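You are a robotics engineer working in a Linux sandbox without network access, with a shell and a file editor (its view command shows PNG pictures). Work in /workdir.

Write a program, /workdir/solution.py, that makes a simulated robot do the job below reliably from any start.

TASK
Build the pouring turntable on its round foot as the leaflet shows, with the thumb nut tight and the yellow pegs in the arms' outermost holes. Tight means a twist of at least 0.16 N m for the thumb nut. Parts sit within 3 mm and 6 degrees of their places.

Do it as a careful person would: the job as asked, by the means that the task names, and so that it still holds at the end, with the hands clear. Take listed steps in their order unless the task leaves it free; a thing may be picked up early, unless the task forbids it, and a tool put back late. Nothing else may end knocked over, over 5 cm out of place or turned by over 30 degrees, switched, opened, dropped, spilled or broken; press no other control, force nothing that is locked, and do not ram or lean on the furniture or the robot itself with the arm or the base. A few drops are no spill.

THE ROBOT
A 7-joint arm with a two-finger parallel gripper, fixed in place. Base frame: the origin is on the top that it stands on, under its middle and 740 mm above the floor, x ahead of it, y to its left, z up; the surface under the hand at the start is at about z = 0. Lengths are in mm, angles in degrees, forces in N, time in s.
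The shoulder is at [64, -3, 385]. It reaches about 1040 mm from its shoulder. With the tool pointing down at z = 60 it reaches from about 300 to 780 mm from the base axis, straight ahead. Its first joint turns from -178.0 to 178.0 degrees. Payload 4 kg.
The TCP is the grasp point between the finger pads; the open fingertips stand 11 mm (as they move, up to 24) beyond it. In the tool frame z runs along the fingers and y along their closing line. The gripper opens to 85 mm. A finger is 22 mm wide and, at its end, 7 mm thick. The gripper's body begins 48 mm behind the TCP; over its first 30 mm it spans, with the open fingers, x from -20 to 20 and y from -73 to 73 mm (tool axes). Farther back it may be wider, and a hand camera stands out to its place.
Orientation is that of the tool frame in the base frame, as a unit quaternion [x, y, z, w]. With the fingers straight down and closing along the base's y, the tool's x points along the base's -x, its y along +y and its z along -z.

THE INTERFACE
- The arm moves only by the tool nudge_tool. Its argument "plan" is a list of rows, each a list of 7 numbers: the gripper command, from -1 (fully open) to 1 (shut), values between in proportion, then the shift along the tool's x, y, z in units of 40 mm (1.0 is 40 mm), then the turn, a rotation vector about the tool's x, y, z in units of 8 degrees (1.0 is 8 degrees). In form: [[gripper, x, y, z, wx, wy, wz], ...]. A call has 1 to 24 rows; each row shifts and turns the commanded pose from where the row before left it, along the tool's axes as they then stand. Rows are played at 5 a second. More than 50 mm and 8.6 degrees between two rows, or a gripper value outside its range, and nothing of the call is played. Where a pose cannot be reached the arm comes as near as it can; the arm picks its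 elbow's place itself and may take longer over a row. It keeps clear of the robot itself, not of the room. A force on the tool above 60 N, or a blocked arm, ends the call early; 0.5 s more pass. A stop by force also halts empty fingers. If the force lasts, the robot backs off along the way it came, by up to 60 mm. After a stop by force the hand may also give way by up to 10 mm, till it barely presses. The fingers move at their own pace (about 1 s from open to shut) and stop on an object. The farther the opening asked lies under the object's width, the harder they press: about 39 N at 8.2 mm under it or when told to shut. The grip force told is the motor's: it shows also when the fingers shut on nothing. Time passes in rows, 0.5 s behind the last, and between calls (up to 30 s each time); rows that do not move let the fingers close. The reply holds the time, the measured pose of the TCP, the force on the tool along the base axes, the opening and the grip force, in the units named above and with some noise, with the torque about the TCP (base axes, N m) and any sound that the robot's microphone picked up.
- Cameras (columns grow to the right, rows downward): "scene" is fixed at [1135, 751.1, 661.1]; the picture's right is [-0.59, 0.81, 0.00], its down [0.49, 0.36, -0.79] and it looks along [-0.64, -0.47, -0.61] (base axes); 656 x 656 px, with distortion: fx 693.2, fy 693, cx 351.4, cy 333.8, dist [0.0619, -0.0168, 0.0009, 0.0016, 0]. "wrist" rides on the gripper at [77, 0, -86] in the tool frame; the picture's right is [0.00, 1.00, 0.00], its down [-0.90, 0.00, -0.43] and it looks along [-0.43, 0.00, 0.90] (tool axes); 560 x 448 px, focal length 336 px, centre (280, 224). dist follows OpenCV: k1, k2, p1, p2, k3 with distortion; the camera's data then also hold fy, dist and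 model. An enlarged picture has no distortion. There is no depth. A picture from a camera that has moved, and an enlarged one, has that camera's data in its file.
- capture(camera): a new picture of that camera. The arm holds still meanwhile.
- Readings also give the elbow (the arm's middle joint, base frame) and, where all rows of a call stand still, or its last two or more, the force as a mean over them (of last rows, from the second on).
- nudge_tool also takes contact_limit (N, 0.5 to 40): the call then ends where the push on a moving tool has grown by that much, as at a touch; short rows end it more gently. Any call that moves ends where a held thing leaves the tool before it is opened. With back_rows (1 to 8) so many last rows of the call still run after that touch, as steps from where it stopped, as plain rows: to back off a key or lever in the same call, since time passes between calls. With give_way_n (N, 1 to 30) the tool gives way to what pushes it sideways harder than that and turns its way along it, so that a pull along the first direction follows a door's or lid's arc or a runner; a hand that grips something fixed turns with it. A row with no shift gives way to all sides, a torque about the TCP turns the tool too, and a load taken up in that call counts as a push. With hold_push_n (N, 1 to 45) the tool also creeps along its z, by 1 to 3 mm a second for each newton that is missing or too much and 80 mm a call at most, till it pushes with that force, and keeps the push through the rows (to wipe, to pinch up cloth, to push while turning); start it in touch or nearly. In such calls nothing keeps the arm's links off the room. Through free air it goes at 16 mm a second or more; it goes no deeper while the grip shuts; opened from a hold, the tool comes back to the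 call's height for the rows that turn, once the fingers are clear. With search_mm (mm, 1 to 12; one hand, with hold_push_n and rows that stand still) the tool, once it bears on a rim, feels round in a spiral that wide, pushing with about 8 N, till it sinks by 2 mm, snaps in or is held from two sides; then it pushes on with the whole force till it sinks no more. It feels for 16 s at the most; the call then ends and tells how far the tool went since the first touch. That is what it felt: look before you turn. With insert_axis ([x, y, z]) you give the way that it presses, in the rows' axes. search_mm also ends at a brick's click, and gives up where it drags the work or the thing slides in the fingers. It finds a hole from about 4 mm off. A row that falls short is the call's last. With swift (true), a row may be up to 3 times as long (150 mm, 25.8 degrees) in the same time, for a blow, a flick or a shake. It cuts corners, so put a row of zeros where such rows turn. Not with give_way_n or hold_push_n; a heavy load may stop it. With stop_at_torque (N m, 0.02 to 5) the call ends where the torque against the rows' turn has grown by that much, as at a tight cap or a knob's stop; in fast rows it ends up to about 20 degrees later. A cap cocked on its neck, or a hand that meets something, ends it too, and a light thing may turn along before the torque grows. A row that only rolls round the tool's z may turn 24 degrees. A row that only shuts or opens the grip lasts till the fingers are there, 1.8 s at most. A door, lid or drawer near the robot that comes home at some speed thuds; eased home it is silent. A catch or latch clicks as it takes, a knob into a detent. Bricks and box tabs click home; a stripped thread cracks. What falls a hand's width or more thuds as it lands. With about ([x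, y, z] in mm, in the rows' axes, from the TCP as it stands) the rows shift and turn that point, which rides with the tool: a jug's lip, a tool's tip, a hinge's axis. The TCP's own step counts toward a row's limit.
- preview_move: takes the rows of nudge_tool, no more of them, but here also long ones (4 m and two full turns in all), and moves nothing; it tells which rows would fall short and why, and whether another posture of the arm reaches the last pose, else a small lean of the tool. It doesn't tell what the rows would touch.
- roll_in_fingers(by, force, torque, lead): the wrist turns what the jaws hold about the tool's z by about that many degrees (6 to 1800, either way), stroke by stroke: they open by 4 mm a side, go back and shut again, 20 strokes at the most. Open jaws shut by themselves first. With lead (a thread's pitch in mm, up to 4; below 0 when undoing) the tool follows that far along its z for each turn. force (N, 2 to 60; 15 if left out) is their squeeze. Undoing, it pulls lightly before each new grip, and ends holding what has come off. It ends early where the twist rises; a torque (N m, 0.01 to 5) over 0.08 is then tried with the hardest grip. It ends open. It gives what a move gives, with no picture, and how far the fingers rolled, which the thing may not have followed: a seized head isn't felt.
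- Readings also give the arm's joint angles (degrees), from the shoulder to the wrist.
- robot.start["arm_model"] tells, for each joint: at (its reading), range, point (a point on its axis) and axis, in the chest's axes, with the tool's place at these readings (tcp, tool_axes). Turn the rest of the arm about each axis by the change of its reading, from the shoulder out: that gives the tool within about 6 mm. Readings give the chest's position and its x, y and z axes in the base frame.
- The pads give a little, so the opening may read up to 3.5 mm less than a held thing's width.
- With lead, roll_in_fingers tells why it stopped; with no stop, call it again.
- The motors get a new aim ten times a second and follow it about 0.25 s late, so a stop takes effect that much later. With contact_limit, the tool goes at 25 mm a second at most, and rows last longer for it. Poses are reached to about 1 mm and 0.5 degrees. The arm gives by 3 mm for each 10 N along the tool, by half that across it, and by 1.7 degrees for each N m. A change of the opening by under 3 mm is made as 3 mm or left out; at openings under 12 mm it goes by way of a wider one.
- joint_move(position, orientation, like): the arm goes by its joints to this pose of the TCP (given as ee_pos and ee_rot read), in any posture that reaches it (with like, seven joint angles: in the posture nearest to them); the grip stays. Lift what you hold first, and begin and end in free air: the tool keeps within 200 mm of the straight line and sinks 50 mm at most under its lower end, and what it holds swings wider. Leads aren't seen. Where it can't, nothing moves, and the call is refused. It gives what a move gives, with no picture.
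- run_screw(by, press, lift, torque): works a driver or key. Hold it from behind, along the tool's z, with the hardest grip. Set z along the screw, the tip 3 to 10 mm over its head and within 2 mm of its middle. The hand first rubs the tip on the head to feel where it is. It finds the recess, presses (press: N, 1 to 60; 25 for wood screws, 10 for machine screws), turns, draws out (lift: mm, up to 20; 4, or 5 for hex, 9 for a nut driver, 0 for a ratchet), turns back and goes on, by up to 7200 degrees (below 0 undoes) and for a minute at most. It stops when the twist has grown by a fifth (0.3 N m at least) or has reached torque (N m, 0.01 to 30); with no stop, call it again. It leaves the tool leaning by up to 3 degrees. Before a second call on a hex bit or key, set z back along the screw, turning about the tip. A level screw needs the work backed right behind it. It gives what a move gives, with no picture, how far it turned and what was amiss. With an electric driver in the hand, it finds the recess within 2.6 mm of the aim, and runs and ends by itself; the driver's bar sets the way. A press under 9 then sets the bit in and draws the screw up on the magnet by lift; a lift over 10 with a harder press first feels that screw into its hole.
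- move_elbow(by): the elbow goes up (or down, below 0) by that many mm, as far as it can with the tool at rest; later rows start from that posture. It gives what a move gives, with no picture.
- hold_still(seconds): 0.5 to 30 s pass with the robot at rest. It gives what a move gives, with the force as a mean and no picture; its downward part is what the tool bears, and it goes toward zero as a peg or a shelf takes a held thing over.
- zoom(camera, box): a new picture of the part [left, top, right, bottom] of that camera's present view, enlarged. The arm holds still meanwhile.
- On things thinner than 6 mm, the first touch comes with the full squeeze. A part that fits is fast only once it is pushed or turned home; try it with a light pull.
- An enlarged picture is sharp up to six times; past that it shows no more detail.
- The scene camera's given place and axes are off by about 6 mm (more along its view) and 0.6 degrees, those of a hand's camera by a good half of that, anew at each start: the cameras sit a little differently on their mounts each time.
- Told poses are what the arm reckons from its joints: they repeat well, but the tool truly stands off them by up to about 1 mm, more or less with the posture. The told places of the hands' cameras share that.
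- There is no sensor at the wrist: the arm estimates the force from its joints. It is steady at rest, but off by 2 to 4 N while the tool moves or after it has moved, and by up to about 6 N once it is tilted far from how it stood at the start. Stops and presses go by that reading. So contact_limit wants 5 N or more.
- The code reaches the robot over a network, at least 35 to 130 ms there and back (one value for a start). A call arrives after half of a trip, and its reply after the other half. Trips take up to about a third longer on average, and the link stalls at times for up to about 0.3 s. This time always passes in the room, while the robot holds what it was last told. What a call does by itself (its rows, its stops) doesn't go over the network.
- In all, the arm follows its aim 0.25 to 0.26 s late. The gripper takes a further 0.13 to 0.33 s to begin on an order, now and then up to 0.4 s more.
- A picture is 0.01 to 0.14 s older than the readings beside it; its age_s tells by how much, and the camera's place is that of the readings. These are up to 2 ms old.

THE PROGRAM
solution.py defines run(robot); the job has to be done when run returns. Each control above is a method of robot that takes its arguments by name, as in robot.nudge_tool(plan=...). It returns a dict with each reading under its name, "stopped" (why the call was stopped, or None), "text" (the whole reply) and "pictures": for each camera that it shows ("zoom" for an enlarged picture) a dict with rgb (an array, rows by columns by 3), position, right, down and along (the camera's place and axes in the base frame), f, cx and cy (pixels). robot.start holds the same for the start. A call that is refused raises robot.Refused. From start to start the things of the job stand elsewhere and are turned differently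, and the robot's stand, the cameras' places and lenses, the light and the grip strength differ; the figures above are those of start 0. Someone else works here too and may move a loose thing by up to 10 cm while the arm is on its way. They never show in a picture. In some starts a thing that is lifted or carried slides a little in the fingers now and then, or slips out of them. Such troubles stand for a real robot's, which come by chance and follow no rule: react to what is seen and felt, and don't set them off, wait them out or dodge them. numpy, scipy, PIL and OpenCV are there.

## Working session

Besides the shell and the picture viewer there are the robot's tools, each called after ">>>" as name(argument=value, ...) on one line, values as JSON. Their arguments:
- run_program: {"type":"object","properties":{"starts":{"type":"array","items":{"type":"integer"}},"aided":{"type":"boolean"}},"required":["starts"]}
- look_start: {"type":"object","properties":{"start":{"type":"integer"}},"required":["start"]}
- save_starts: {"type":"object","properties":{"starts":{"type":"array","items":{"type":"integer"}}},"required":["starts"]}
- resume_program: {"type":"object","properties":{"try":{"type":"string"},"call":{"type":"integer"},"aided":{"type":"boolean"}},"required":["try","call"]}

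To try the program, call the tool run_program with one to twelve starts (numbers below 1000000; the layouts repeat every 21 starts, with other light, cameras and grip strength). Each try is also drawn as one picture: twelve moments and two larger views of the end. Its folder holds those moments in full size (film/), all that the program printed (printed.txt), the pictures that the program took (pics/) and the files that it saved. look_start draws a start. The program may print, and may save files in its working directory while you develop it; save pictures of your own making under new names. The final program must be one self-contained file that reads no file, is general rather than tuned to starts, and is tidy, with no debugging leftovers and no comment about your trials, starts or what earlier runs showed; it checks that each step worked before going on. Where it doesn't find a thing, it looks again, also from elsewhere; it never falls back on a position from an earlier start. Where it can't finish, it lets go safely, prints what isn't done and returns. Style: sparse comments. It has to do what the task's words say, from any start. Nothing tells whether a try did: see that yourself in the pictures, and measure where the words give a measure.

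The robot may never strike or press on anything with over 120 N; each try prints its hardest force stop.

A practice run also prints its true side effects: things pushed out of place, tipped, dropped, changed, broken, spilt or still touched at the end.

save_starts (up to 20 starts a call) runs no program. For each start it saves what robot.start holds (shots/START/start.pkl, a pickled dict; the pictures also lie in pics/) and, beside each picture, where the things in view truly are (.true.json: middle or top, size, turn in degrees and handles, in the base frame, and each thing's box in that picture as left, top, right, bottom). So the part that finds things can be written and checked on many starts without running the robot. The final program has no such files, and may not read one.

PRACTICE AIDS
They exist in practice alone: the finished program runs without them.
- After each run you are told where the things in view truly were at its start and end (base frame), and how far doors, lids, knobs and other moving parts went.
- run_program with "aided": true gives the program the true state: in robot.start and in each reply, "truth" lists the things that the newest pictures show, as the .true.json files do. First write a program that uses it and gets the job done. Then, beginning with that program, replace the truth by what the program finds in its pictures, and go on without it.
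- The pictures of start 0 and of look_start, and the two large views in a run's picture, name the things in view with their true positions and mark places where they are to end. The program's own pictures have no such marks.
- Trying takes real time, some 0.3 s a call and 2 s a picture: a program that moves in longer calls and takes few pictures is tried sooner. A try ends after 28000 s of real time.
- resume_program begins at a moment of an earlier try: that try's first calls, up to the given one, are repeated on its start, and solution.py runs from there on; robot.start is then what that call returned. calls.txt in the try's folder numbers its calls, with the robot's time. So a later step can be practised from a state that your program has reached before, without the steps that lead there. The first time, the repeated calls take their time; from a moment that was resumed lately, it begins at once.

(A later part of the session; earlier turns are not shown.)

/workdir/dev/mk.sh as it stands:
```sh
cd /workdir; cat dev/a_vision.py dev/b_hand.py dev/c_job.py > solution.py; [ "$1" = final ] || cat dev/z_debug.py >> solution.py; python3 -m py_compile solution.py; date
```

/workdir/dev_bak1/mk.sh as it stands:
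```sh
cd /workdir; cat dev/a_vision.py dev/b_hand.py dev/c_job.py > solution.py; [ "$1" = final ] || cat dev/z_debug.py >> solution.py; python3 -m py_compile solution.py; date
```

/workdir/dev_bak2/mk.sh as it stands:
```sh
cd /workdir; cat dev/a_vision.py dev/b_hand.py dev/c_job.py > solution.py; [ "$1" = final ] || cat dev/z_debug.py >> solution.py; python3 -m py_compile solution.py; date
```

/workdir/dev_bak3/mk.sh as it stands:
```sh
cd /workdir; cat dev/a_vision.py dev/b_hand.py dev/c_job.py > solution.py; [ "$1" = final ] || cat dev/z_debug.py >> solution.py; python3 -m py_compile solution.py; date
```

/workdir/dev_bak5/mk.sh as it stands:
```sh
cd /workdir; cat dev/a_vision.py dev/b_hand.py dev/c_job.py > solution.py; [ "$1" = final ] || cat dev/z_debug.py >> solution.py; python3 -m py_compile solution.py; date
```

```bash
cd /workdir; sed -n 1,500p dev/c_job.py
```

```text
# ---------------------------------------------------------------- the job

STACK = (SPACER, BEARING, HUB, GUARD, SHORT, LONG, WASHER, NUT)
ARMS = (SHORT, LONG)
DISCS = (SPACER, BEARING, WASHER)       # these are alike from both sides
KEYED = (GUARD, SHORT, LONG)            # these fit the hub's square shank
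# Heights of the parts' tops when in place, and how far above that a part may be let go.
SEATS = {FOOT: 104.0, SPACER: 40.0, BEARING: 51.0, HUB: 88.0, GUARD: 75.0, SHORT: 87.0, LONG: 87.0,
         WASHER: 91.0, NUT: 106.0, PEG: 120.0}
SLACK = {SPACER: 18, BEARING: 25, HUB: 30, GUARD: 16, SHORT: 5, LONG: 3, WASHER: 3, NUT: 8.7, PEG: 1.5}
PEG_HOLES = ((0, 87.0), (0, -87.0), (112.3, 0), (-112.3, 0))    # in the long arm's frame
PIN = 11.0                  # length of a peg's pin
FLANGE = 24.5               # the fingers go no farther down the hub's shank
BOARD = 9.0                 # height of the boards
STANDS = {PEG: 12.0, WASHER: 17.0}      # heights of the pegs' rack and the washer's rails
DECKS = {FOOT: (14.0, 80.0), GUARD: (63.6, 62.0), SHORT: (87.0, 126.0)}     # height and radius
PLATE = (120.0, 216.0)      # corner of the robot's plate, which overhangs the table
TABLE_EDGE = 540.0          # y of the table's front edge
PALM = 42.0                 # room between the fingers, behind the TCP
CRUISE = 175.0
ARM_HOLD = 32.0             # the arms are held this far from their middles
TORQUE = 0.22
NUDGES = ((0, 0, 0), (0, 0, 0), (0.6, 0.3, -0.8), (-0.6, -0.3, 0.8), (-0.3, 0.6, 0), (0.3, -0.6, 0),
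          (1.2, 0, 0.8), (-1.2, 0, -0.8))
SURVEYS = (((560, 320, 90), (230, 340, 90)),
           ((600, 300, 20), (400, 420, 90), (190, 400, 120)),
           ((540, 200, 90), (330, 220, 90), (130, 380, 60)),
           ((520, 170, -40), (330, 300, 160), (640, 380, 40)))


def lifted(T, height=CRUISE):
    return raised(T, max(height - T[2, 3], 0))


def width_in(shape, part, tool):
    endwise = abs(part[:3, 2] @ tool[:3, 1]) > 0.7
    return shape.height if endwise else shape.width


def flipped_over(shape, T):
    return T @ pose([0, 0, -shape.height], rot([180, 0, 0]))


def distinct(matches, least):
    """The matches that score enough, the best first, and one for each place."""
    kept = []
    for match in ranked(matches):
        if match.score > least and all(gap(match.pose, other.pose) > 15 for other in kept):
            kept.append(match)
    return kept


def run_up(shape, tool):
    """How far from a grasp the straight way in begins."""
    return max(shape.grip + 10, 30) if lean_of(tool) < STEEP else 120


def sight_line(tool, part):
    return np.linspace(apply(tool, MOUNT[:3, 3]), part[:3, 3], 40)[:-3]


def locate_camera(sights, axis):
    """The camera's error on its mount and the spindle's top, from views and where each shows that top."""
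    def misses(x):
        out = []
        for view, seen in sights:
            v = apply(inv(view.tool @ MOUNT @ pose(x[:3], rot(x[3:6]))), x[6:])
            out += [*(v - seen * v[2] / seen[2])[:2] / 0.12, (v[2] / seen[2] - 1) / 0.004]
        return np.r_[out, x[:3] / [3.5, 3.5, 7], x[3:6] / 0.35, (x[8] - FOOT.height) / 0.4]

    x = np.r_[np.zeros(6), axis[:3, 3]]
    for _ in range(3):
        x = least_squares(misses, x).x
        for i, (view, _) in enumerate(sights):
            view.camera = view.tool @ MOUNT @ pose(x[:3], rot(x[3:6]))
            top = view.fit(SPINDLE, pose(x[6:]), (9, 9, 9), FIXED, reach=0.8).pose
            sights[i] = view, apply(inv(view.camera), top[:3, 3])
    result = least_squares(misses, x)
    note("calibration", result.x.round(2), result.fun[:12].round(1))
    if abs(result.fun[:3 * len(sights)]).max() > 5:
        raise Trouble("the sights of the spindle do not agree")
    return pose(result.x[:3], rot(result.x[3:6])), pose(result.x[6:])


class Builder:
    def __init__(self, robot):
        self.robot = robot
        self.hand = Hand(robot)
        self.views = []         # the last survey
        self.first_views = []
        self.emptied = []       # places emptied since then
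        self.standing = []      # tall parts that wait on the boards
        self.origins = {}       # where each part was first picked up
        self.placed = {}
        self.pegs_in = 0
        self.axis = None        # the spindle's top
        self.leaflet = pose([450, 100, 0])      # its lower edge, taken to be near till it is seen
        self.held = None        # the held part's pose in the tool frame
        self.width = 0.0        # between the fingers
        self.put_by = None      # where the part in work was set down
        self.failed = []        # grasps that did not work on it
        self.slides = 0         # how often it was drawn aside
        self.upturned = False   # the arm in work lies upside down
        self.calibrated = self.foot_lost = self.at_seat = self.tight = False

    # ---- getting about

    def overhead(self, T):
        """The pose from which the hand crosses the table; a steep lean is taken out on the way up."""
        straight = pose([*T[:2, 3], HIGH], pointing(yaw_of(T)))
        if lean_of(T) > STEEP and self.hand.can_take(straight):
            return straight
        return self.hand.within_reach(lifted(T))

    def travel(self, goal):
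        hand = self.hand
        if hand.flipped():
            self.rise()
            hand.unflip()
        ends = (hand.aim, goal)
        if gap(*ends) < 40 and norm(rotvec(goal[:3, :3] @ hand.aim[:3, :3].T)) < 20:
            ways = [hand.within_reach(lifted(end, min(max(hand.aim[2, 3], goal[2, 3]), CRUISE))) for end in ends]
        else:
            ways = map(self.overhead, ends)
        hand.move(*[way for way, end in zip(ways, ends) if norm((way - end)[:3, 3]) > 1], goal, settle=3)

    def rise(self):
        hand = self.hand
        hand.feel(hand.within_reach(lifted(hand.aim)), step=20)

    def peg_seat(self, index):
        hole = apply(self.placed[LONG], [*PEG_HOLES[index], 0])
        return pose([hole[0], hole[1], SEATS[PEG]])

    def pegs(self):
        return [self.peg_seat(i) for i in range(self.pegs_in)]

    def before_leaflet(self, points):
        """How far points lie in front of the leaflet, which leans back, or beside it."""
        x, y, z = apply(inv(self.leaflet), points).T
        return np.maximum(abs(x) - LEAFLET.radius - 70, y + z / 2 - 12)

    def room(self, points, part):
        """The least distance from points round a part to what is built or stands in the way."""
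        x, y, z = points.T

        def column(middle, radius, bottom, top):
            return np.max([np.hypot(x - middle[0, 3], y - middle[1, 3]) - radius, bottom - z, z - top], 0)

        leaflet = self.before_leaflet(points) - min(self.before_leaflet(part[:3, 3] * [1, 1, 0]) - 6, 0)
        gaps = [np.max([x - PLATE[0], y - PLATE[1], 68 - z, z - 104], 0), np.maximum(leaflet, leaflet / 3),
                column(self.axis, 80, -20, 14), column(self.axis, 20, 0, 62), column(self.axis, 6, 0, 104)]
        gaps += [column(peg, 9, 87, 120) for peg in self.pegs()]
        gaps += [column(T, 14, 0, T[2, 3]) for T in self.standing
                 if all(gap(T, place) > 40 for place in (part, *self.emptied))]
        gaps += [column(self.axis, radius, bottom, top) for shape, radius, bottom, top
                 in ((HUB, 13, 0, 87), (GUARD, 62, 56, 64), (NUT, 15, 87, 106)) if shape in self.placed]
        for shape in ARMS:
            if shape in self.placed:
                inside = apply(inv(self.placed[shape]), points) + [0, 0, 6]
                gaps.append((abs(inside) - [shape.radius - 4, 16, 6]).max(1))
        return np.min(gaps)

    def decks(self):
        """Heights and radii of the built faces that a part may have fallen on."""
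        return [deck for shape, deck in DECKS.items() if shape is FOOT or shape in self.placed]

    # ---- finding things

    def survey(self, places):
        self.views, self.emptied = [], []
        if self.held is None:
            self.hand.set_opening(85)
        for x, y, yaw in places:
            self.travel(pose([x, y, 325], pointing(yaw)))
            self.views.append(self.hand.look())
        self.standing = [match.pose for shape, count in ((HUB, HUB not in self.placed), (PEG, 4 - self.pegs_in))
                         for match in self.candidates(shape, STANDS.get(shape, BOARD) + shape.height)[:count]
                         if match.score > 0.5]

    def plausible(self, T):
        """How far to trust a match there; the leaflet bears pictures of the parts."""
        x, y = T[:2, 3]
        if not (-80 < x < 1000 and -50 < y < TABLE_EDGE):
            return 0.0
        return 0.6 if self.before_leaflet([x, y, 0]) < -16 else 1.0

    def trusted(self, view, matches, z):
        """The matches at about height z, less those that show fitted pegs or are out of bounds."""
        fitted = [view.at_height(raised(peg, -22), z) for peg in self.pegs()]
        return [Match(m.pose, m.score * self.plausible(m.pose)) for m in matches
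                if all(gap(m.pose, T) > 16 for T in fitted)]

    def candidates(self, shape, top, near_axis=0.0, views=None):
        """Upright matches in a survey at that height: anywhere, or within a distance of the axis."""
        found = []
        for view in views or self.views:
            middle = self.axis[:3, 3] if near_axis else view.tool[:3, 3] - 30 * view.tool[:3, 0]
            matches = view.scan(shape, pose([*middle[:2], top]), near_axis or 360, count=8 if shape is PEG else 2)
            found += self.trusted(view, matches, top - shape.height / 2)
        return distinct(found, 0.12 if shape in KEYED else 0.35)

    def fallen_candidates(self, shape, level, views):
        """Places in a survey where a small part may lie on its side or lean, on the table or a deck."""
        turns = [T for T in attitudes(shape, 30) if tilt_of(T) > 20 and (shape is not PEG or 80 < tilt_of(T) < 100)]
        places = product(range(0, 1000, 120), range(10, 540, 120))
        if level > 20:
            places = [self.axis[:2, 3] + by for by in product((-60, 60), repeat=2)]
        found = []
        for (x, y), view in product(places, views):
            middle = np.array([x, y, level + 10])
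            if (abs(view.project(middle) - view.centre) < view.size / 2 + 20).all():
                matches = [Match(pose(middle_of(shape, m.pose) + [0, 0, shape.height / 2]), m.score)
                           for m in view.scan_tipped(shape, [shifted(T, middle) for T in turns], 60)]
                found += self.trusted(view, matches, middle[2])
        return distinct(found, 0.15)

    def see_spindle(self, reach=10):
        shape = NUT if self.tight else SPINDLE
        top = raised(self.axis, SEATS.get(shape, FOOT.height) - self.axis[2, 3])
        view = self.hand.look(top[:3, 3] - [0, 0, 5], shape.radius + reach / 2)
        start = view.scan(shape, top, reach)[0]
        match = view.fit(shape, start.pose, (9, 9, 0 if self.calibrated else 6), FIXED, reach=0.8)
        self.foot_lost = start.score < 0.35 or match.score < 0.45
        if self.foot_lost:
            raise Trouble("the spindle is not where it was")
        self.axis = pose([*match.pose[:2, 3], FOOT.height])
        return view, apply(inv(view.camera), match.pose[:3, 3])

    def find_foot(self):
        uppermost = next((s for s in KEYED[::-1] if s in self.placed), FOOT)
        for places in SURVEYS:
            self.survey(places)
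            for match in self.candidates(CROSS if uppermost is LONG else uppermost, SEATS[uppermost])[:2]:
                self.axis = pose([*match.pose[:2, 3], FOOT.height])
                self.travel(pose(self.axis[:3, 3] + [0, 0, 140], pointing(90)))
                with suppress(Trouble):
                    sight = self.see_spindle(18)
                    if uppermost in self.placed:
                        yaw = nearest(yaw_of(match.pose), yaw_of(self.placed[uppermost]), 180)
                        self.placed[uppermost] = upright([*self.axis[:2, 3], SEATS[uppermost]], yaw)
                    return sight
        raise Trouble("the foot was not found")

    def calibrate(self):
        """Finds the camera's true place on the hand from several sights of the spindle."""
        sights = [self.find_foot()]
        axis = self.axis
        for yaw in (170, 80, -10):
            self.axis = axis
            self.hand.move(pose(axis[:3, 3] + [0, 0, 35], pointing(yaw)), settle=3)
            sights.append(self.see_spindle(18))
        self.hand.mount_error, self.axis = locate_camera(sights, axis)
        self.calibrated = True
        self.first_views = self.views
        for view in self.views:
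            view.camera = view.tool @ MOUNT @ self.hand.mount_error
        edge = best_of(view.scan(LEAFLET, shifted(self.leaflet, [0, -60, 0]), 80, turn=22)[0] for view in self.views)
        note("leaflet", edge.pose[:3, 3], yaw_of(edge.pose), edge.score)
        if edge.score > 0.4:
            self.leaflet = edge.pose

    def measure(self, shape, guess, reach):
        """Where an upright part is, from a close picture."""
        if shape in ARMS:
            view = self.hand.look()
        else:
            view = self.hand.look(guess[:3, 3] - [0, 0, shape.height / 3], shape.radius + 0.7 * reach)
        self.close_view = view
        turn = 5 if shape.symmetry else 0
        levels = [STANDS.get(shape, BOARD), BOARD, 0]
        levels += [height for height, radius in self.decks() if gap(guess, self.axis) < radius + 15]
        tops = [level + shape.height for level in levels]
        fits = [Match(guess, 0)]
        for top in dict.fromkeys([guess[2, 3], *tops]):
            if abs(top - guess[2, 3]) > 30:
                continue
            start = view.scan(shape, view.at_height(guess, top), reach, 12 if shape in ARMS else 180)[0]
            if start.score > 0.2:
                fits.append(view.fit(shape, start.pose, (5, 5, 5), (0, 0, turn)))
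                if fits[-1].score > 0.8:
                    break
        match = best_of(fits)
        top = min(tops, key=lambda top: abs(top - match.pose[2, 3]))
        if match.score and abs(top - match.pose[2, 3]) < 1.5:
            return Match(view.fit(shape, view.at_height(match.pose, top), (5, 5, 0.1), (0, 0, turn)).pose, match.score)
        return match

    def viewpoints(self, part, first=()):
        """Poses from which to look at a part, the clearest first."""
        hand = self.hand
        around = [pose([*(part[:2, 3] + 110 * heading(yaw)[:2]), CRUISE], pointing(yaw))
                  for yaw in hand.outward(part[:, 3]) + np.arange(-150, 151, 30)]
        around = [T for T in around if hand.can_take(T)] or [hand.within_reach(T) for T in around]
        return sorted([*first, *around], key=lambda T: -min(
            self.room(apply(T, hand_points(85)), part), self.room(sight_line(T, part), part) + 8, 20))

    def measure_fallen(self, shape, guess):
        """How a part lies, from pictures taken on two sides."""
        hand = self.hand
        places = self.viewpoints(guess)
        second = next((T for T in places if -0.6 < T[:3, 0] @ places[0][:3, 0] < 0.6), places[-1])
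        hand.set_opening(85)
        views = []
        for T in (places[0], second):
            self.travel(T)
            views.append(hand.look(middle_of(shape, guess), max(shape.solid.size + 30, 74)))
        match = locate_fallen(views, shape, guess, 25)
        part = flipped_over(shape, match.pose) if shape in DISCS and match.pose[2, 2] < 0 else match.pose
        note("fallen", shape.name, "v", [v.n for v in views], "middle", middle_of(shape, part).round(1), "tilt", round(tilt_of(part)), "toward", round(bearing(part[:, 2])), "low", round(lowest_of(shape, part), 1), "score", round(match.score, 2), np.array(match.shares))
        if shape is HUB and tilt_of(part) > 60:
            part = pose(part[:3, 3], rot([0, 0, bearing(part[:, 2])]) @ rot([0, tilt_of(part), 0]))
        return Match(levelled(part) if tilt_of(part) < 4 else part, match.score * (lowest_of(shape, part) > -4))

    def close_look(self, shape, guess):
        """The part's pose, or None if it is not there."""
        hand = self.hand
        if shape in ARMS and gap(guess, self.axis) > 250 and self.stretch(shape, guess) > 10:
            guess = self.pull_in(shape, guess)
        T = self.grasp_pose(shape, guess)
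        over = [standoff(T, max(height - T[2, 3], 45)) for height in (95, CRUISE) if lean_of(T) < STEEP]
        T = self.viewpoints(guess, over)[0]
        hand.set_opening(85 if shape in ARMS or gap(T, guess) > 100 else shape.width + 30)
        self.travel(hand.within_reach(T))
        match = self.measure(shape, guess, 20)
        if match.score > 0.75 and not (180 in shape.rests and shape in self.origins):
            return match.pose
        fallen = self.measure_fallen(shape, match.pose if match.score > 0.55 else guess)
        if match.score > (0.55 if fallen.score > 0.56 or shape not in self.origins else 0.75):
            return fallen.pose if fallen.score > 0.56 and tilt_of(fallen.pose) > 1 else match.pose
        return fallen.pose if fallen.score > 0.56 else None

    def guesses(self, shape):
        """The places where the part may lie, the likeliest first."""
        if self.put_by is not None:
            guess, self.put_by = self.put_by, None
            yield guess
        top = STANDS.get(shape, BOARD) + shape.height
        tried, lookalikes = [], None

        def fresh(matches, count):
            for match in ranked(matches):
                if count and all(gap(match.pose, T) > 12 for T in self.emptied + tried):
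                    count -= 1
                    yield match.pose
                    tried.append(match.pose)

        yield from fresh(self.candidates(shape, top), 1)
        tried.clear()
        for places in SURVEYS:
            self.survey(places)
            decks = self.decks()[1:]
            found = self.candidates(shape, top)
            found += [m for level, radius in decks for m in self.candidates(shape, level + shape.height, radius)]
            note("flat", [(m.pose[:3, 3].round().tolist(), round(m.score, 2)) for m in ranked(found)[:4]])
            if shape in KEYED:
                yield from fresh(found, 3)
                continue
            yield from fresh([m for m in found if m.score > 0.75], 2)
            found += [m for level, _ in [(3, 0), *decks] for m in self.fallen_candidates(shape, level, self.views)]
            if lookalikes is None:
                lookalikes = self.candidates(shape, top, views=self.first_views)
                lookalikes += self.fallen_candidates(shape, 3, self.first_views)
            for match in found:
                match.score -= max((0.8 * m.score for m in lookalikes if gap(m.pose, match.pose) < 20), default=0)
                match.score -= 0.05 * sum(gap(T, match.pose) < 30 for T in self.failed)
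            note("any", [(middle_of(shape, m.pose).round().tolist(), round(m.score, 2)) for m in ranked(found)[:6]])
            yield from fresh(found, 3)

    def find(self, shape):
        for guess in self.guesses(shape):
            try:
                part = self.close_look(shape, guess)
            except Trouble as trouble:
                print(f"{shape.name}: {trouble}")
                self.rise()
                continue
            if part is not None and all(norm((part - peg)[:3, 3]) > 12 for peg in self.pegs()):
                return part
        raise Missing(f"the {shape.name} was not found")

    # ---- picking up

    def grips(self, shape, part, yaws):
        """The tool's yaws that suit the part, each with the point to pinch."""
        out = self.hand.outward(part[:, 3])
        level = yaw_of(levelled(part))
        if not yaws:
            step = 30 if shape is GUARD else shape.symmetry or 30
            start = level if step > 30 else bearing(part[:, 2]) if tilt_of(part) > 1 else out
            start = nearest(start, out + (70 if shape in ARMS else 0), step)
            yaws = [start + turn for turn in sorted(range(step - 180, 181, step), key=abs)]
        hold = -ARM_HOLD if shape in ARMS else 0
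        return [(yaw, apply(part, hold * heading(yaw - level) - [0, 0, shape.waist]))
                for yaw in yaws if abs(nearest(yaw - out, 0, 360)) <= 160]

    def grasps(self, shape, part, yaws):
        """Tool poses that take the part, each with how awkward it is, the handiest first."""
        hand = self.hand
        grips = self.grips(shape, part, yaws)
        axis, depth, floor = part[:3, 2], shape.grip - shape.waist, lowest_of(shape, part)
        if tilt_of(part) < 1:
            for yaw, waist in grips:
                yield hand.comfortable(waist - [0, 0, depth], yaw, fingertip(shape.width)), 0
        options = []
        for yaw, waist in grips:
            leans = [(0, 0), (min(tilt_of(part), 55), bearing(-axis))]
            for lean, toward in leans + list(product(range(11, 56, 11), yaw + np.arange(0, 360, 45))):
                R = pointing(yaw, lean, toward)
                width = width_in(shape, part, R)
                askew, aslant = np.degrees(np.arccos(np.clip([abs(axis @ R[:, 1]), -axis @ R[:, 2]], -1, 1)))
                by_rim = 90 - askew < min(40 * shape.grip / shape.width, 25)
                if not by_rim and (askew > 25 or shape in (HUB, GUARD)):
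                    continue
                T = pose(waist, R) @ pose([0, 0, depth - fingertip(width)])
                short = max(floor + 1 - apply(T, finger_points(width + 10))[:, 2].min(), 0)
                slide = np.clip(short / R[2, 0], -9, 9) if abs(R[2, 0]) > 0.05 else 0
                lift = short - slide * R[2, 0]
                T = raised(T @ pose([slide, 0, 0]), lift)
                aslant = min(aslant, 180 - aslant) if shape in DISCS else aslant
                cost = aslant + 2 * min(askew, 90 - askew) + 30 * (askew < 45) + 4 * lift + lean / 10
                tips = apply(inv(part) @ T, [(x, 0, fingertip(width) - back) for x in (-11, 11) for back in (0, 25)])
                if lift > depth + 2 or shape is HUB and tips[:, 2].min() < -FLANGE:
                    continue
                if hand.can_take(T) and hand.can_take(hand.within_reach(lifted(standoff(T, run_up(shape, T))))):
                    options.append((T, cost + max(20 - hand.bend(T), 0)))
        yield from sorted(options, key=lambda option: option[1])

    def room_for(self, shape, part, T):
        """How much room the hand and the camera's view have on the way to a grasp."""
        start = standoff(T, run_up(shape, T))
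        way = [standoff(T, by) for by in range(0, int(run_up(shape, T)), 10)]
        way += [raised(start, by) for by in range(0, 90, 10)]
        body = hand_points(width_in(shape, part, T) + 10)
        points = [apply(place, body) for place in way]
        points = np.vstack(points + [sight_line(standoff(T, 30), part)] * bool(tilt_of(part) < 1))
        points[:, 2] = np.maximum(points[:, 2], lowest_of(shape, part) + 6)
        return self.room(points, part)

    def failures(self, T):
        """How often the tool has failed at about this pose."""
        return sum(gap(T, other) < 8 and abs(T[:3, 1] @ other[:3, 1]) > 0.8 and T[:3, 2] @ other[:3, 2] > 0.95
                   for other in self.failed)

    def grasp_pose(self, shape, part, yaws=()):
        """The handiest grasp that has room and has not failed yet."""
        rated = []
        for T, cost in self.grasps(shape, part, yaws):
            room = self.room_for(shape, part, T)
            failures = self.failures(T)
            if room > 4 and not failures or gap(part, self.axis) < 3:
                return T
            rated.append(Match(T, min(room, 4) - cost / 15 - 4 * failures))
        if not rated:
            raise Missing(f"the {shape.name} lies out of reach")
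        return best_of(rated).pose

    def stretch(self, shape, part):
        """How far the hand has to lean to reach a part."""
        return lean_of(next(self.grasps(shape, upright(part[:3, 3], yaw_of(part)), ()))[0])

    def pull_in(self, shape, part):
        """Slides an arm that lies too far out for a straight grip toward the robot."""
        hand = self.hand
        across = nearest(yaw_of(part) + 90, hand.outward(part[:3, 3]), 180)
        out = heading(across)
        need = 0
        while self.stretch(shape, shifted(part, -need * out)) > (7 if shape is SHORT else 3) and need < 95:
            need += 5
        corner = part[:3, 3] + out * (shape.width / 2 + 13) - [0, 0, 9]
        for lean in range(10, 50):
            behind = pose(corner, pointing(across, lean, across)) @ pose([11, 0, -fingertip(60)])
            if hand.reaches(behind):
                break
        hand.set_opening(60)
        self.travel(shifted(behind, -50 * behind[:3, 2] + [0, 0, 10]))
        for closer in (0, 5, 9):
            place = shifted(behind, -closer * out)
            hand.move(raised(place, 14), step=10, settle=2)
            hand.feel(place, step=4, settle=1, contact_limit=6)
            above = hand.pose[2, 3] - place[2, 3]
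            if above < 6.5:
                break
        else:
            raise Trouble(f"there is no room behind the {shape.name}")
        hand.move(shifted(raised(behind, max(above, 0)), -(need + 7) * out), step=10)
        hand.move(shifted(hand.aim, 8 * out), shifted(hand.aim, 8 * out + [0, 0, 50]))
        return shifted(part, -need * out)

    def slide(self, shape, part, T):
        """Presses the shut fingertips on a flat part and draws it to where the hand has more room."""
        hand = self.hand
        ways = [25 * heading(yaw_of(part) + turn) for turn in range(90, 450, 180 if shape in ARMS else 60)]
        ways.sort(key=lambda way: way[0] / 25 - min(self.room_for(shape, shifted(part, way), shifted(T, way)), 12))
        way = ways[self.slides % len(ways)]
        self.slides += 1
        touch = raised(T, part[2, 3] - apply(T, finger_points(0))[:, 2].min())
        hand.grip(0)
```

```bash
cd /workdir; sed -n 500,980p dev/c_job.py
```

```text
        hand.grip(0)
        hand.move(standoff(touch, 8), step=8, settle=1, contact_limit=10)
        hand.feel(raised(touch, -5), step=3, settle=1, contact_limit=8)
        note("slide", shape.name, way, (hand.pose - touch)[:3, 3], hand.reply["ft_force"])
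        if abs(hand.pose[2, 3] - touch[2, 3]) < 3:
            pressed = raised(touch, hand.pose[2, 3] - touch[2, 3] - 2.5)
            hand.feel(pressed, pressed, shifted(pressed, way), step=5, contact_limit=25)
            note("slid", (hand.pose - touch)[:3, 3], hand.reply["ft_force"])
            self.put_by = shifted(part, (hand.pose - touch)[:3, 3] * [1, 1, 0])
        hand.move(raised(hand.aim, 8), standoff(raised(hand.aim, 8), run_up(shape, T)), step=10)

    def make_way(self, part):
        """Turns the crossed arms so that a part below them lies between two; tells if it did."""
        hand = self.hand
        if LONG not in self.placed or part[2, 3] > SEATS[GUARD] + 10 or gap(part, self.axis) > 190:
            return False
        turn = nearest(bearing((part - self.axis)[:, 3]) + 45 - yaw_of(self.placed[LONG]), 0, 90)
        if abs(turn) < 10:
            return False
        yaw = nearest(yaw_of(self.placed[LONG]), hand.outward(self.axis[:, 3]) + 25 - turn / 2, 90)
        T = pose([*self.axis[:2, 3], SEATS[LONG] - 9 + fingertip(38)] + 52 * heading(yaw), pointing(yaw))
        hand.set_opening(38)
        self.travel(raised(T, 45))
        hand.move(T, step=8, contact_limit=8)
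        hand.feel(*[turned_about(self.axis, angle) @ T for angle in np.linspace(0, turn + 3 * np.sign(turn), 16)],
                  settle=2, contact_limit=12)
        note("turned", turn, yaw_of(hand.pose) - yaw, hand.reply["ft_force"], hand.reply["torque"])
        self.see_cross()
        self.put_by = part
        return True

    def holds(self):
        return self.hand.command == 1 and -4 < self.hand.opening - self.width < 1.7

    def close_on(self, shape, part, T):
        hand = self.hand
        floor, waist = lowest_of(shape, part), apply(part, [0, 0, -shape.waist])

        def lowest(tool):
            return apply(tool, hand_points(hand.opening))[:, 2].min() - floor

        hand.move(standoff(T, 8), step=8, contact_limit=8)
        by_touch = shape is WASHER and tilt_of(part) < 1 and lowest(T) > -3
        for _ in range(2):
            if by_touch:
                hand.feel(T, raised(T, -lowest(T) - 4), step=3, settle=1, contact_limit=6)
            else:
                hand.feel(T, step=6, settle=1, contact_limit=8)
            if lowest(hand.pose) < (4 if by_touch else waist[2] - floor + 1.5):
                break
            hand.feel(standoff(T, 14), step=6, settle=1)
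        else:
            raise Blocked(f"the fingers met something beside the {shape.name}")
        if by_touch:
            part = raised(part, lowest(hand.pose))
        hand.grip(0)
        note("picked", shape.name, hand.opening, (hand.pose[:3, 3] - T[:3, 3]).round(2), "lean", round(lean_of(T), 1), "bend", round(hand.bend(T), 1), "part", part[:3, 3].round(1), "room", round(self.room_for(shape, part, T), 1), "held lean", round(lean_of(inv(part) @ T)))
        if not self.holds():
            raise Trouble(f"the fingers missed the {shape.name}")
        held = inv(hand.pose) @ part
        if shape in DISCS and held[2, 2] > 0:
            held = flipped_over(shape, held)
        pinched, axis = apply(held, [0, 0, -shape.waist]), held[:3, 2]
        squared = axis if shape in ARMS else axis * ([1, 0, 1] if self.width == shape.width else [0, 1, 0])
        self.held = pose(pinched * [1, 0, 1], rot(np.degrees(np.cross(axis, squared / norm(squared))))) @ pose(-pinched) @ held

    def grasp(self, shape, part, T):
        """Takes a part with the tool at T and lifts it, with a last look on the way."""
        hand = self.hand
        self.width = width_in(shape, part, T)
        opening = self.width + (6 if shape in ARMS and self.failed else 18 if shape is HUB and tilt_of(part) > 60 else 10)
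        clear, way = max(shape.grip + 10, 30), run_up(shape, T)
        hand.set_opening(opening)
        try:
            if way > clear or self.room_for(shape, part, T) < 4:
                self.travel(hand.within_reach(lifted(standoff(T, way))))
                hand.move(standoff(T, way), standoff(T, clear), step=10, settle=3, contact_limit=12)
            else:
                self.travel(standoff(T, way))
            if gap(part, self.axis) > 3 and tilt_of(part) < 1 and not self.upturned:
                match = self.measure(shape, part, 8)
                seen = match.pose
                if match.score < 0.55 or gap(seen, part) > 8:
                    raise Trouble(f"the {shape.name} is not where it was seen")
                turn = yaw_of(seen) - yaw_of(part) if shape.symmetry and shape is not GUARD else 0
                turn = nearest(turn, 0, shape.symmetry or 360)
                part, T = seen, upright(seen[:3, 3], turn) @ pose(-part[:3, 3]) @ T
            hand.move(standoff(T, clear), settle=1)
            self.close_on(shape, part, T)
            self.emptied.append(part)
            self.origins.setdefault(shape, part)
            hand.move(standoff(hand.aim, way), step=10)
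        except Trouble:
            self.held = None
            self.failed.append(T)
            self.put_by = part if len(self.failed) % 3 else None
            hand.grip(opening)
            if norm((hand.aim - T)[:3, 3]) < way:
                hand.feel(standoff(T, way), step=20)
            raise
        overlap = PLATE[1] + 12 + (62 if shape is GUARD else shape.radius) - part[1, 3]
        if overlap > 0 and part[0, 3] < PLATE[0] + 75:
            hand.move(shifted(hand.aim, [0, overlap, 0]), step=20)

    def turn_over(self, shape, part):
        """Lifts an arm by its near end, swings it past upright and lays it down on its other face."""
        hand = self.hand
        yaw = nearest(yaw_of(part), 0, 180)
        length = 2 * shape.radius - 28
        near = apply(part, (24 - shape.radius) * heading(yaw - yaw_of(part)) - [0, 0, 2.5])
        far = near + length * heading(yaw)

        def tool(pivot, camera, lean):
            return pose(pivot, pointing(camera, lean, yaw)) @ pose([6, 0, 7 - fingertip(shape.width)])

        arc = [tool(far + rot(angle * heading(yaw - 90)) @ [0, 0, length], yaw + 180, np.interp(angle, [45, 85], [65, 0]))
               for angle in range(25, 91, 5)]
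        self.grasp(shape, part, tool(near, yaw, 50))
        hand.move(raised(hand.aim, length + 10), shifted(arc[0], [0, -110, 130]), raised(arc[0], 130),
                  raised(arc[0], 25), step=25, settle=3)
        self.held, self.put_by = None, part
        hand.feel(*arc, raised(arc[-1], -4), step=20, contact_limit=15)
        note("laid", hand.opening, (hand.pose - arc[-1])[:3, 3])
        hand.grip(shape.width + 12)
        self.rise()

    def pick(self, shape, part=None):
        part = self.find(shape) if part is None else part
        self.upturned = shape in ARMS and tilt_of(part) > 135
        if self.upturned:
            part = flipped_over(shape, part)
            place = self.free_place(shape)
            if gap(part, place) < 25 and abs(part[:3, 0] @ place[:3, 0]) > 0.99:
                self.turn_over(shape, part)
                return
        out, level = self.hand.outward(part[:, 3]), lowest_of(shape, part)
        flat_washer = shape is WASHER and tilt_of(part) < 1
        if flat_washer and abs(level - STANDS[WASHER]) < 2 and gap(part, self.axis) > 100:
            rails = self.close_view.scan(RAILS, raised(part, -shape.height), 3)[0].pose
            rails = self.close_view.fit(RAILS, rails, (3, 3, 0), (0, 0, 5)).pose
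            yaw = nearest(yaw_of(rails), out - 30, 180)
            T = raised(self.grasp_pose(shape, part, (yaw, yaw + 180)), -6)
        elif flat_washer and abs(level - SEATS[LONG]) < 3 and gap(part, self.axis) > 20:
            along = nearest(yaw_of(self.placed[LONG]), bearing((part - self.axis)[:, 3]), 90)
            yaw = nearest(along + 90, out, 180)
            T = self.grasp_pose(shape, part, [yaw + turn for turn in (0, 180, 45, -45, 135, -135)])
        else:
            T = self.grasp_pose(shape, part)
        room = self.room_for(shape, part, T) if gap(part, self.axis) > 3 else np.inf
        if room < 4 and self.make_way(part):
            return
        if room < -6:
            self.failed.append(T)
            raise Missing(f"there is no room for the hand at the {shape.name}")
        try:
            self.grasp(shape, part, T)
        except Blocked:
            if shape in (*ARMS, WASHER) and tilt_of(part) < 1 and level < STANDS[WASHER] - 2:
                self.slide(shape, part, T)
            raise

    # ---- setting down

    def free_place(self, shape):
        """Where a part can rest: in an emptied place on a board or, an arm, behind the foot."""
        owners = [s for s in (SPACER, BEARING, NUT) if s in self.placed]
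        if shape in ARMS:
            return upright([self.axis[0, 3], min(self.axis[1, 3] + 180, TABLE_EDGE - 115), shape.height], -20)
        if shape is GUARD or not owners:
            return pose(self.origins[shape][:3, 3])
        owner = max(owners, key=lambda s: min(gap(self.origins[s], self.axis), 200))
        return raised(pose(self.origins[owner][:3, 3]), shape.height - owner.height)

    def put_aside(self, shape):
        """Sets the held part down in a free place: upright, or so that it tips upright, or else on its side."""
        hand = self.hand
        place = self.free_place(shape)
        out = hand.outward(place[:, 3])
        wrist = bearing(-inv(self.held)[:, 2])
        rated = []
        for tilt in (0, 90) if shape is PEG else (0, 15, 30, 60) if shape in ARMS else (0, 15, 30, 40, 90, 105):
            turned = pose(R=rot(tilt * heading(wrist - 90))) @ pose([0, 0, shape.height / 2])
            turned = raised(turned, -shape.height - lowest_of(shape, turned))
            for turn in range(0, 360, 180 if shape in ARMS else 10):
                part = place @ upright([0, 0, 0], turn) @ turned
                T = part @ inv(self.held)
                room = self.room(np.vstack([apply(raised(T, by), hand_points(self.width + 12)) for by in (6, 40, 80)]), part)
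                handy = (part[:3, 2] if tilt > 45 else -T[:3, 2]) @ heading(out + 100)
                rating = 1000 * (hand.can_take(T) - self.failures(T)) + 40 * min(room, 8) - tilt + 5 * handy
                rated.append(Match(T, rating - max(abs(nearest(yaw_of(T) - out, 0, 360)) - 120, 0)))
        T = best_of(rated).pose
        self.failed.append(T)
        self.travel(raised(T, 15))
        self.failed.pop()
        if not self.holds():
            raise Trouble(f"the {shape.name} left the fingers")
        hand.feel(raised(T, -4), step=3, settle=1, contact_limit=5)
        note("set down", shape.name, (hand.pose - T)[:3, 3].round(2), (hand.pose @ self.held)[:3, 3].round(1), "tilt", round(tilt_of(hand.pose @ self.held)), "lean", round(lean_of(T)))
        part, self.held = T @ self.held, None
        hand.grip(self.width + 12)
        hand.move(standoff(hand.aim, 55), step=12)
        self.put_by = levelled(pose(middle_of(shape, part), part[:3, :3])) @ pose([0, 0, shape.height / 2])

    def holds_badly(self, shape):
        if shape is NUT:
            return lean_of(inv(self.held)) > 6 or norm(self.held[:2, 3]) > 3
        return self.upturned or lean_of(inv(self.held)) > STEEP + 5

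    # ---- putting in place

    def see_held(self, shape):
        """Measures how the part lies in the fingers."""
        hand = self.hand
        middle = apply(hand.pose @ self.held, [0, 0, -shape.height / 2 if shape in (PEG, HUB) else 0])
        view = hand.look(middle, min(shape.radius, 40) + 8)
        expected = view.tool @ self.held
        axes = view.tool[:3, :3]
        yaw = 3 if shape.symmetry else 0

        def fit(start, roll, pitch):
            return view.fit(shape, start, (4, 1.5, 4), (roll, pitch, yaw), prior=expected, axes=axes)

        found = view.scan(shape, expected, 8, turn=4)[0].pose
        play = (4, 4) if shape in ARMS else (0, 0)
        match = fit(expected, *play)
        slid = best_of(fit(view.at_height(found, found[2, 3] - by), *play) for by in (0, 3, 7))
        if slid.score > match.score + 0.04:
            match = slid
        for pitch in (0, -7, 7, -14, 14) if match.score < 0.8 else (0,):
            turned = pose(match.pose[:3, 3], rot(pitch * axes[:, 1]) @ expected[:3, :3])
            tilted = fit(view.scan(shape, turned, 4, turn=4)[0].pose, 3, 6)
            if tilted.score > match.score + 0.06:
                match = tilted
        held = inv(view.tool) @ match.pose
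        note("held", shape.name, "expected", self.held[:3, 3].round(2), "moved", (held - self.held)[:3, 3].round(2),
             rotvec(held[:3, :3] @ self.held[:3, :3].T).round(2), round(match.score, 2))
        if match.score > 0.4:
            self.held = held
        return match.score > 0.4

    def tool_for(self, shape, seat, yaw):
        """The tool's pose, turned to about `yaw`, that puts the held part at `seat`."""
        turn = yaw - yaw_of(seat @ inv(self.held))
        if shape.symmetry:
            turn = round(turn / shape.symmetry) * shape.symmetry
        return seat @ upright([0, 0, 0], turn) @ inv(self.held)

    def expected_seat(self, shape):
        if shape is PEG:
            return self.peg_seat(self.pegs_in)
        yaw = self.hand.outward(self.axis[:, 3]) + 45
        if shape in (GUARD, SHORT):
            yaw = nearest(yaw_of(self.placed.get(GUARD, self.placed[HUB])), yaw, 90)
        if shape is LONG:
            yaw = yaw_of(self.placed[SHORT]) + 90
        return upright([*self.axis[:2, 3], SEATS[shape]], yaw)

    def see_cross(self):
        """Looks how the arms are turned on the spindle."""
        self.travel(pose(self.axis[:3, 3] + [0, 0, 190], pointing(60)))
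        view = self.hand.look()
        guess = upright([*self.axis[:2, 3], SEATS[LONG]], yaw_of(self.placed[LONG]))
        start = view.scan(CROSS, guess, 5, turn=90)[0]
        match = view.fit(CROSS, start.pose, (1, 1, 1), (0.3, 0.3, 5))
        if match.score < 0.5:
            self.foot_lost = True
            raise Trouble("the arms are not where they were")
        self.placed[LONG], self.placed[SHORT] = match.pose, match.pose @ upright([0, 0, 0], 90)

    def see_seat(self, shape):
        """Looks where the held part has to go."""
        hand = self.hand
        if shape is PEG:
            hole = raised(self.expected_seat(PEG), PIN - PEG.height)
            view = hand.look(hole[:3, 3], 14)
            match = view.fit(HOLE, view.scan(HOLE, hole, 8)[0].pose, (5, 5, 0), FIXED, reach=0.8)
            if match.score < 0.5:
                raise Trouble("the peg's hole was not seen")
            return raised(match.pose, PEG.height - PIN)
        self.see_spindle()
        seat = self.expected_seat(shape)
        if shape in KEYED:
            guess = upright([*self.axis[:2, 3], SEATS[HUB]], yaw_of(seat))
            view = hand.look(guess[:3, 3], 24)
            start = view.scan(SHANK, guess, 1)[0].pose
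            shank = view.fit(SHANK, start, (0.3, 0.3, 0.3), (0, 0, 5),
                             prior=pose(guess[:3, 3], start[:3, :3]), reach=0.7).pose
            note("shank", (shank - guess)[:3, 3].round(2), round(yaw_of(shank) - yaw_of(guess), 2))
            seat = upright([*shank[:2, 3], SEATS[shape]], yaw_of(shank))
        return seat

    def rub(self, seat, goal):
        """Circles, pressing lightly, on whatever the held part has caught on."""
        pressed = raised(goal, self.hand.pose[2, 3] - goal[2, 3] - 2.5)
        circle = [shifted(turned_about(seat, 1.5 * np.sin(1.3 * i)) @ pressed,
                          heading(45 * i) * min(0.4 + 0.06 * i, 1.3)) for i in range(22)]
        self.hand.play(circle + [pressed] * 2)

    def lower(self, shape, seat, T):
        """Lowers the held part to its seat. Where it catches, it is lifted a
        little, shifted and turned."""
        hand = self.hand
        lowest = SEATS[LONG] + fingertip(hand.opening) if shape is WASHER else self.axis[2, 3] - PALM
        short = max(lowest - T[2, 3], 0)

        def descend(goal, limit):
            hand.feel(raised(goal, short or -2), step=4, settle=1, contact_limit=limit)
            if not self.holds():
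                raise Trouble(f"the {shape.name} left the fingers")
            note("down", shape.name, i, "left", (hand.pose - goal)[:3, 3].round(2), "short", round(short, 1))
            return hand.pose[2, 3] - T[2, 3] - short

        for i, (*shift, turn) in enumerate(NUDGES):
            goal = turned_about(seat, turn if shape in KEYED + (PEG,) else -10 * i) @ T
            goal = shifted(goal, goal[:3, :2] @ shift * [1, 1, 0])
            if i:
                clear = PIN + 3 if shape is PEG else hand.pose[2, 3] - T[2, 3] + 5
                hand.move(raised(hand.aim, 5), raised(goal, clear), step=3, settle=2)
            left = descend(goal, 10 if i and shape in (SPACER, BEARING, HUB) else 6)
            if shape in KEYED and left > 3:
                self.rub(seat, goal)
                left = descend(goal, 6)
            if left < (SLACK[shape] if i or shape in (NUT, PEG) else 3):
                return
        raise Trouble(f"the {shape.name} did not go down")

    def put(self, shape, attempt):
        hand = self.hand
        seat = self.expected_seat(shape)
        yaw = hand.outward(seat[:, 3]) + {PEG: 0, LONG: -30}.get(shape, 30 + 5 * attempt)
        if shape is PEG and hand.bend(self.tool_for(shape, seat, yaw)) < 9:
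            yaw += 90
        entry = PIN if shape is PEG else self.axis[2, 3] - seat[2, 3] + shape.height
        T = raised(self.tool_for(shape, seat, yaw), entry + 14)
        aside = [0, 42, 0] if shape in ARMS else [-{GUARD: 80, PEG: 22}.get(shape, shape.radius + 12), 0, 0]
        self.travel(shifted(T, T[:3, :3] @ aside * [1, 1, 0]))
        if not self.holds():
            raise Trouble(f"the {shape.name} left the fingers")
        if not self.see_held(shape) and attempt % 3 == 2 or self.holds_badly(shape):
            self.put_aside(shape)
            raise Trouble(f"the {shape.name} lay badly in the fingers")
        seat = self.see_seat(shape)
        T = self.tool_for(shape, seat, yaw)
        hand.move(raised(T, entry + 9), settle=3)
        self.at_seat = True
        hand.move(raised(T, entry + 3), step=3, settle=2)
        self.lower(shape, seat, T)
        if shape is NUT:
            self.tighten()
        self.let_go(shape)

    def let_go(self, shape):
        hand = self.hand
        self.held = None
        hand.grip(shape.width + 10)
        hand.move(raised(hand.aim, max(150 - hand.aim[2, 3], 45)), step=20, settle=2)

    def tighten(self):
        hand = self.hand
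        self.held = None
        for _ in range(5):
            stopped = hand.read(self.robot.roll_in_fingers(by=1800, force=15, torque=TORQUE, lead=1.25))
            hand.aim = hand.pose
            if stopped:
                self.tight = "torque asked for" in stopped
                break

    def see_placed(self, shape):
        """The part's pose if it is over its seat, at any height, else None."""
        hand = self.hand
        seat = self.expected_seat(shape)
        if gap(hand.aim, seat) > ARM_HOLD + 8 or hand.aim[2, 3] > 200:
            self.travel(pose([*seat[:2, 3], CRUISE], pointing(hand.outward(seat[:, 3]))))
        if shape not in (PEG, NUT):
            self.see_spindle()
            seat = self.expected_seat(shape)
        view = hand.look(apply(seat, [0, 0, -15 if shape is PEG else 0]), {GUARD: 70}.get(shape, min(shape.radius, 60) + 12))
        fits = []
        for by in range(0, int(max(self.axis[2, 3] + shape.height - seat[2, 3], PIN)), 4):
            start = view.scan(shape, raised(seat, by), 2, turn=12 if shape in ARMS else 45)[0].pose
            fits.append(view.fit(shape, start, (1, 1, 3) if shape is PEG else (0.2, 0.2, 3),
                                 (0, 0, 5 if shape.symmetry else 0), prior=pose(raised(seat, by)[:3, 3], start[:3, :3])))
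            if fits[0].score > 0.7:
                break
        match = max(fits, key=lambda m: m.score + 0.2 * (abs(m.pose[2, 3] - seat[2, 3]) < 3))
        note("placed", shape.name, (match.pose - seat)[:3, 3].round(2), round(match.score, 2), np.array(match.shares))
        return match.pose if match.score > 0.4 and match.pose[2, 3] > seat[2, 3] - 4 else None

    def is_done(self, shape, part):
        if part[2, 3] > SEATS[shape] + (2 if shape is WASHER else 3) or shape is NUT and not self.tight:
            return False
        if shape is PEG:
            self.pegs_in += 1
        else:
            self.placed[shape] = part
        return True

    # ---- the order of work

    def advance(self, shape, attempt):
        """Takes the next step with a part; tells when it is seen to be in place."""
        if not self.calibrated:
            self.calibrate()
        if self.foot_lost:
            self.find_foot()
        if LONG in self.placed and not self.at_seat and (attempt or shape is PEG and not self.pegs_in):
            self.see_cross()
        if self.held is None:
            part = self.see_placed(shape) if self.at_seat else None
            if part is not None and self.is_done(shape, part):
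                return True
            if part is not None and shape is NUT:
                self.hand.move(self.grasp_pose(shape, part), step=8, settle=1, contact_limit=8)
                self.tighten()
                self.let_go(shape)
                return False
            self.at_seat = part is not None
            self.pick(shape, part)
            self.at_seat = False
        if self.held is not None and self.holds_badly(shape):
            self.put_aside(shape)
        if self.held is not None:
            self.put(shape, attempt)
        return False

    def recover(self):
        hand = self.hand
        if self.held is None or not self.holds():
            self.held = None
            self.views = []
            hand.grip(max(hand.opening, self.width + 10))
        self.rise()

    def abandon(self, shape):
        """Sets the held part down, in a free place or else right below."""
        hand = self.hand
        with suppress(Trouble, self.robot.Refused):
            self.put_aside(shape)
        if self.held is not None:
            hand.feel(raised(hand.aim, -hand.aim[2, 3]), step=8, contact_limit=8)
            hand.grip(self.width + 12)

    def install(self, shape):
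        self.at_seat, self.put_by, self.failed, self.slides = False, None, [], 0
        searches = 0
        for attempt in range(20):
            try:
                if self.advance(shape, attempt):
                    return True
            except (Trouble, self.robot.Refused) as trouble:
                print(f"{shape.name}: {trouble}")
                self.recover()
                if isinstance(trouble, Missing):
                    self.at_seat = True
                    searches += 1
                    if searches == 3:
                        break
        if self.held is not None:
            self.abandon(shape)
        return False

    def build(self):
        """Builds the turntable; tells what is left undone."""
        todo = list(STACK) + [PEG] * len(PEG_HOLES)
        while todo and self.install(todo[0]):
            del todo[0]
        self.rise()
        self.hand.feel(self.hand.within_reach(raised(self.hand.aim, 70)))
        return todo


def run(robot):
    undone = Builder(robot).build()
    if undone:
        print("Not done, still to be fitted:", ", ".join(shape.name for shape in undone))
    else:
        print("The turntable is built.")
```

```bash
cd /workdir; cp -r dev dev_bak6 2>/dev/null; sh dev/mk.sh; ls runs | tail -3; df -h /workdir | tail -1
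```

```text
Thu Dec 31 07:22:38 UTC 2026
033_start5
033_start6
033_start7
/dev/vda        252G   12G   70G  15% /
```

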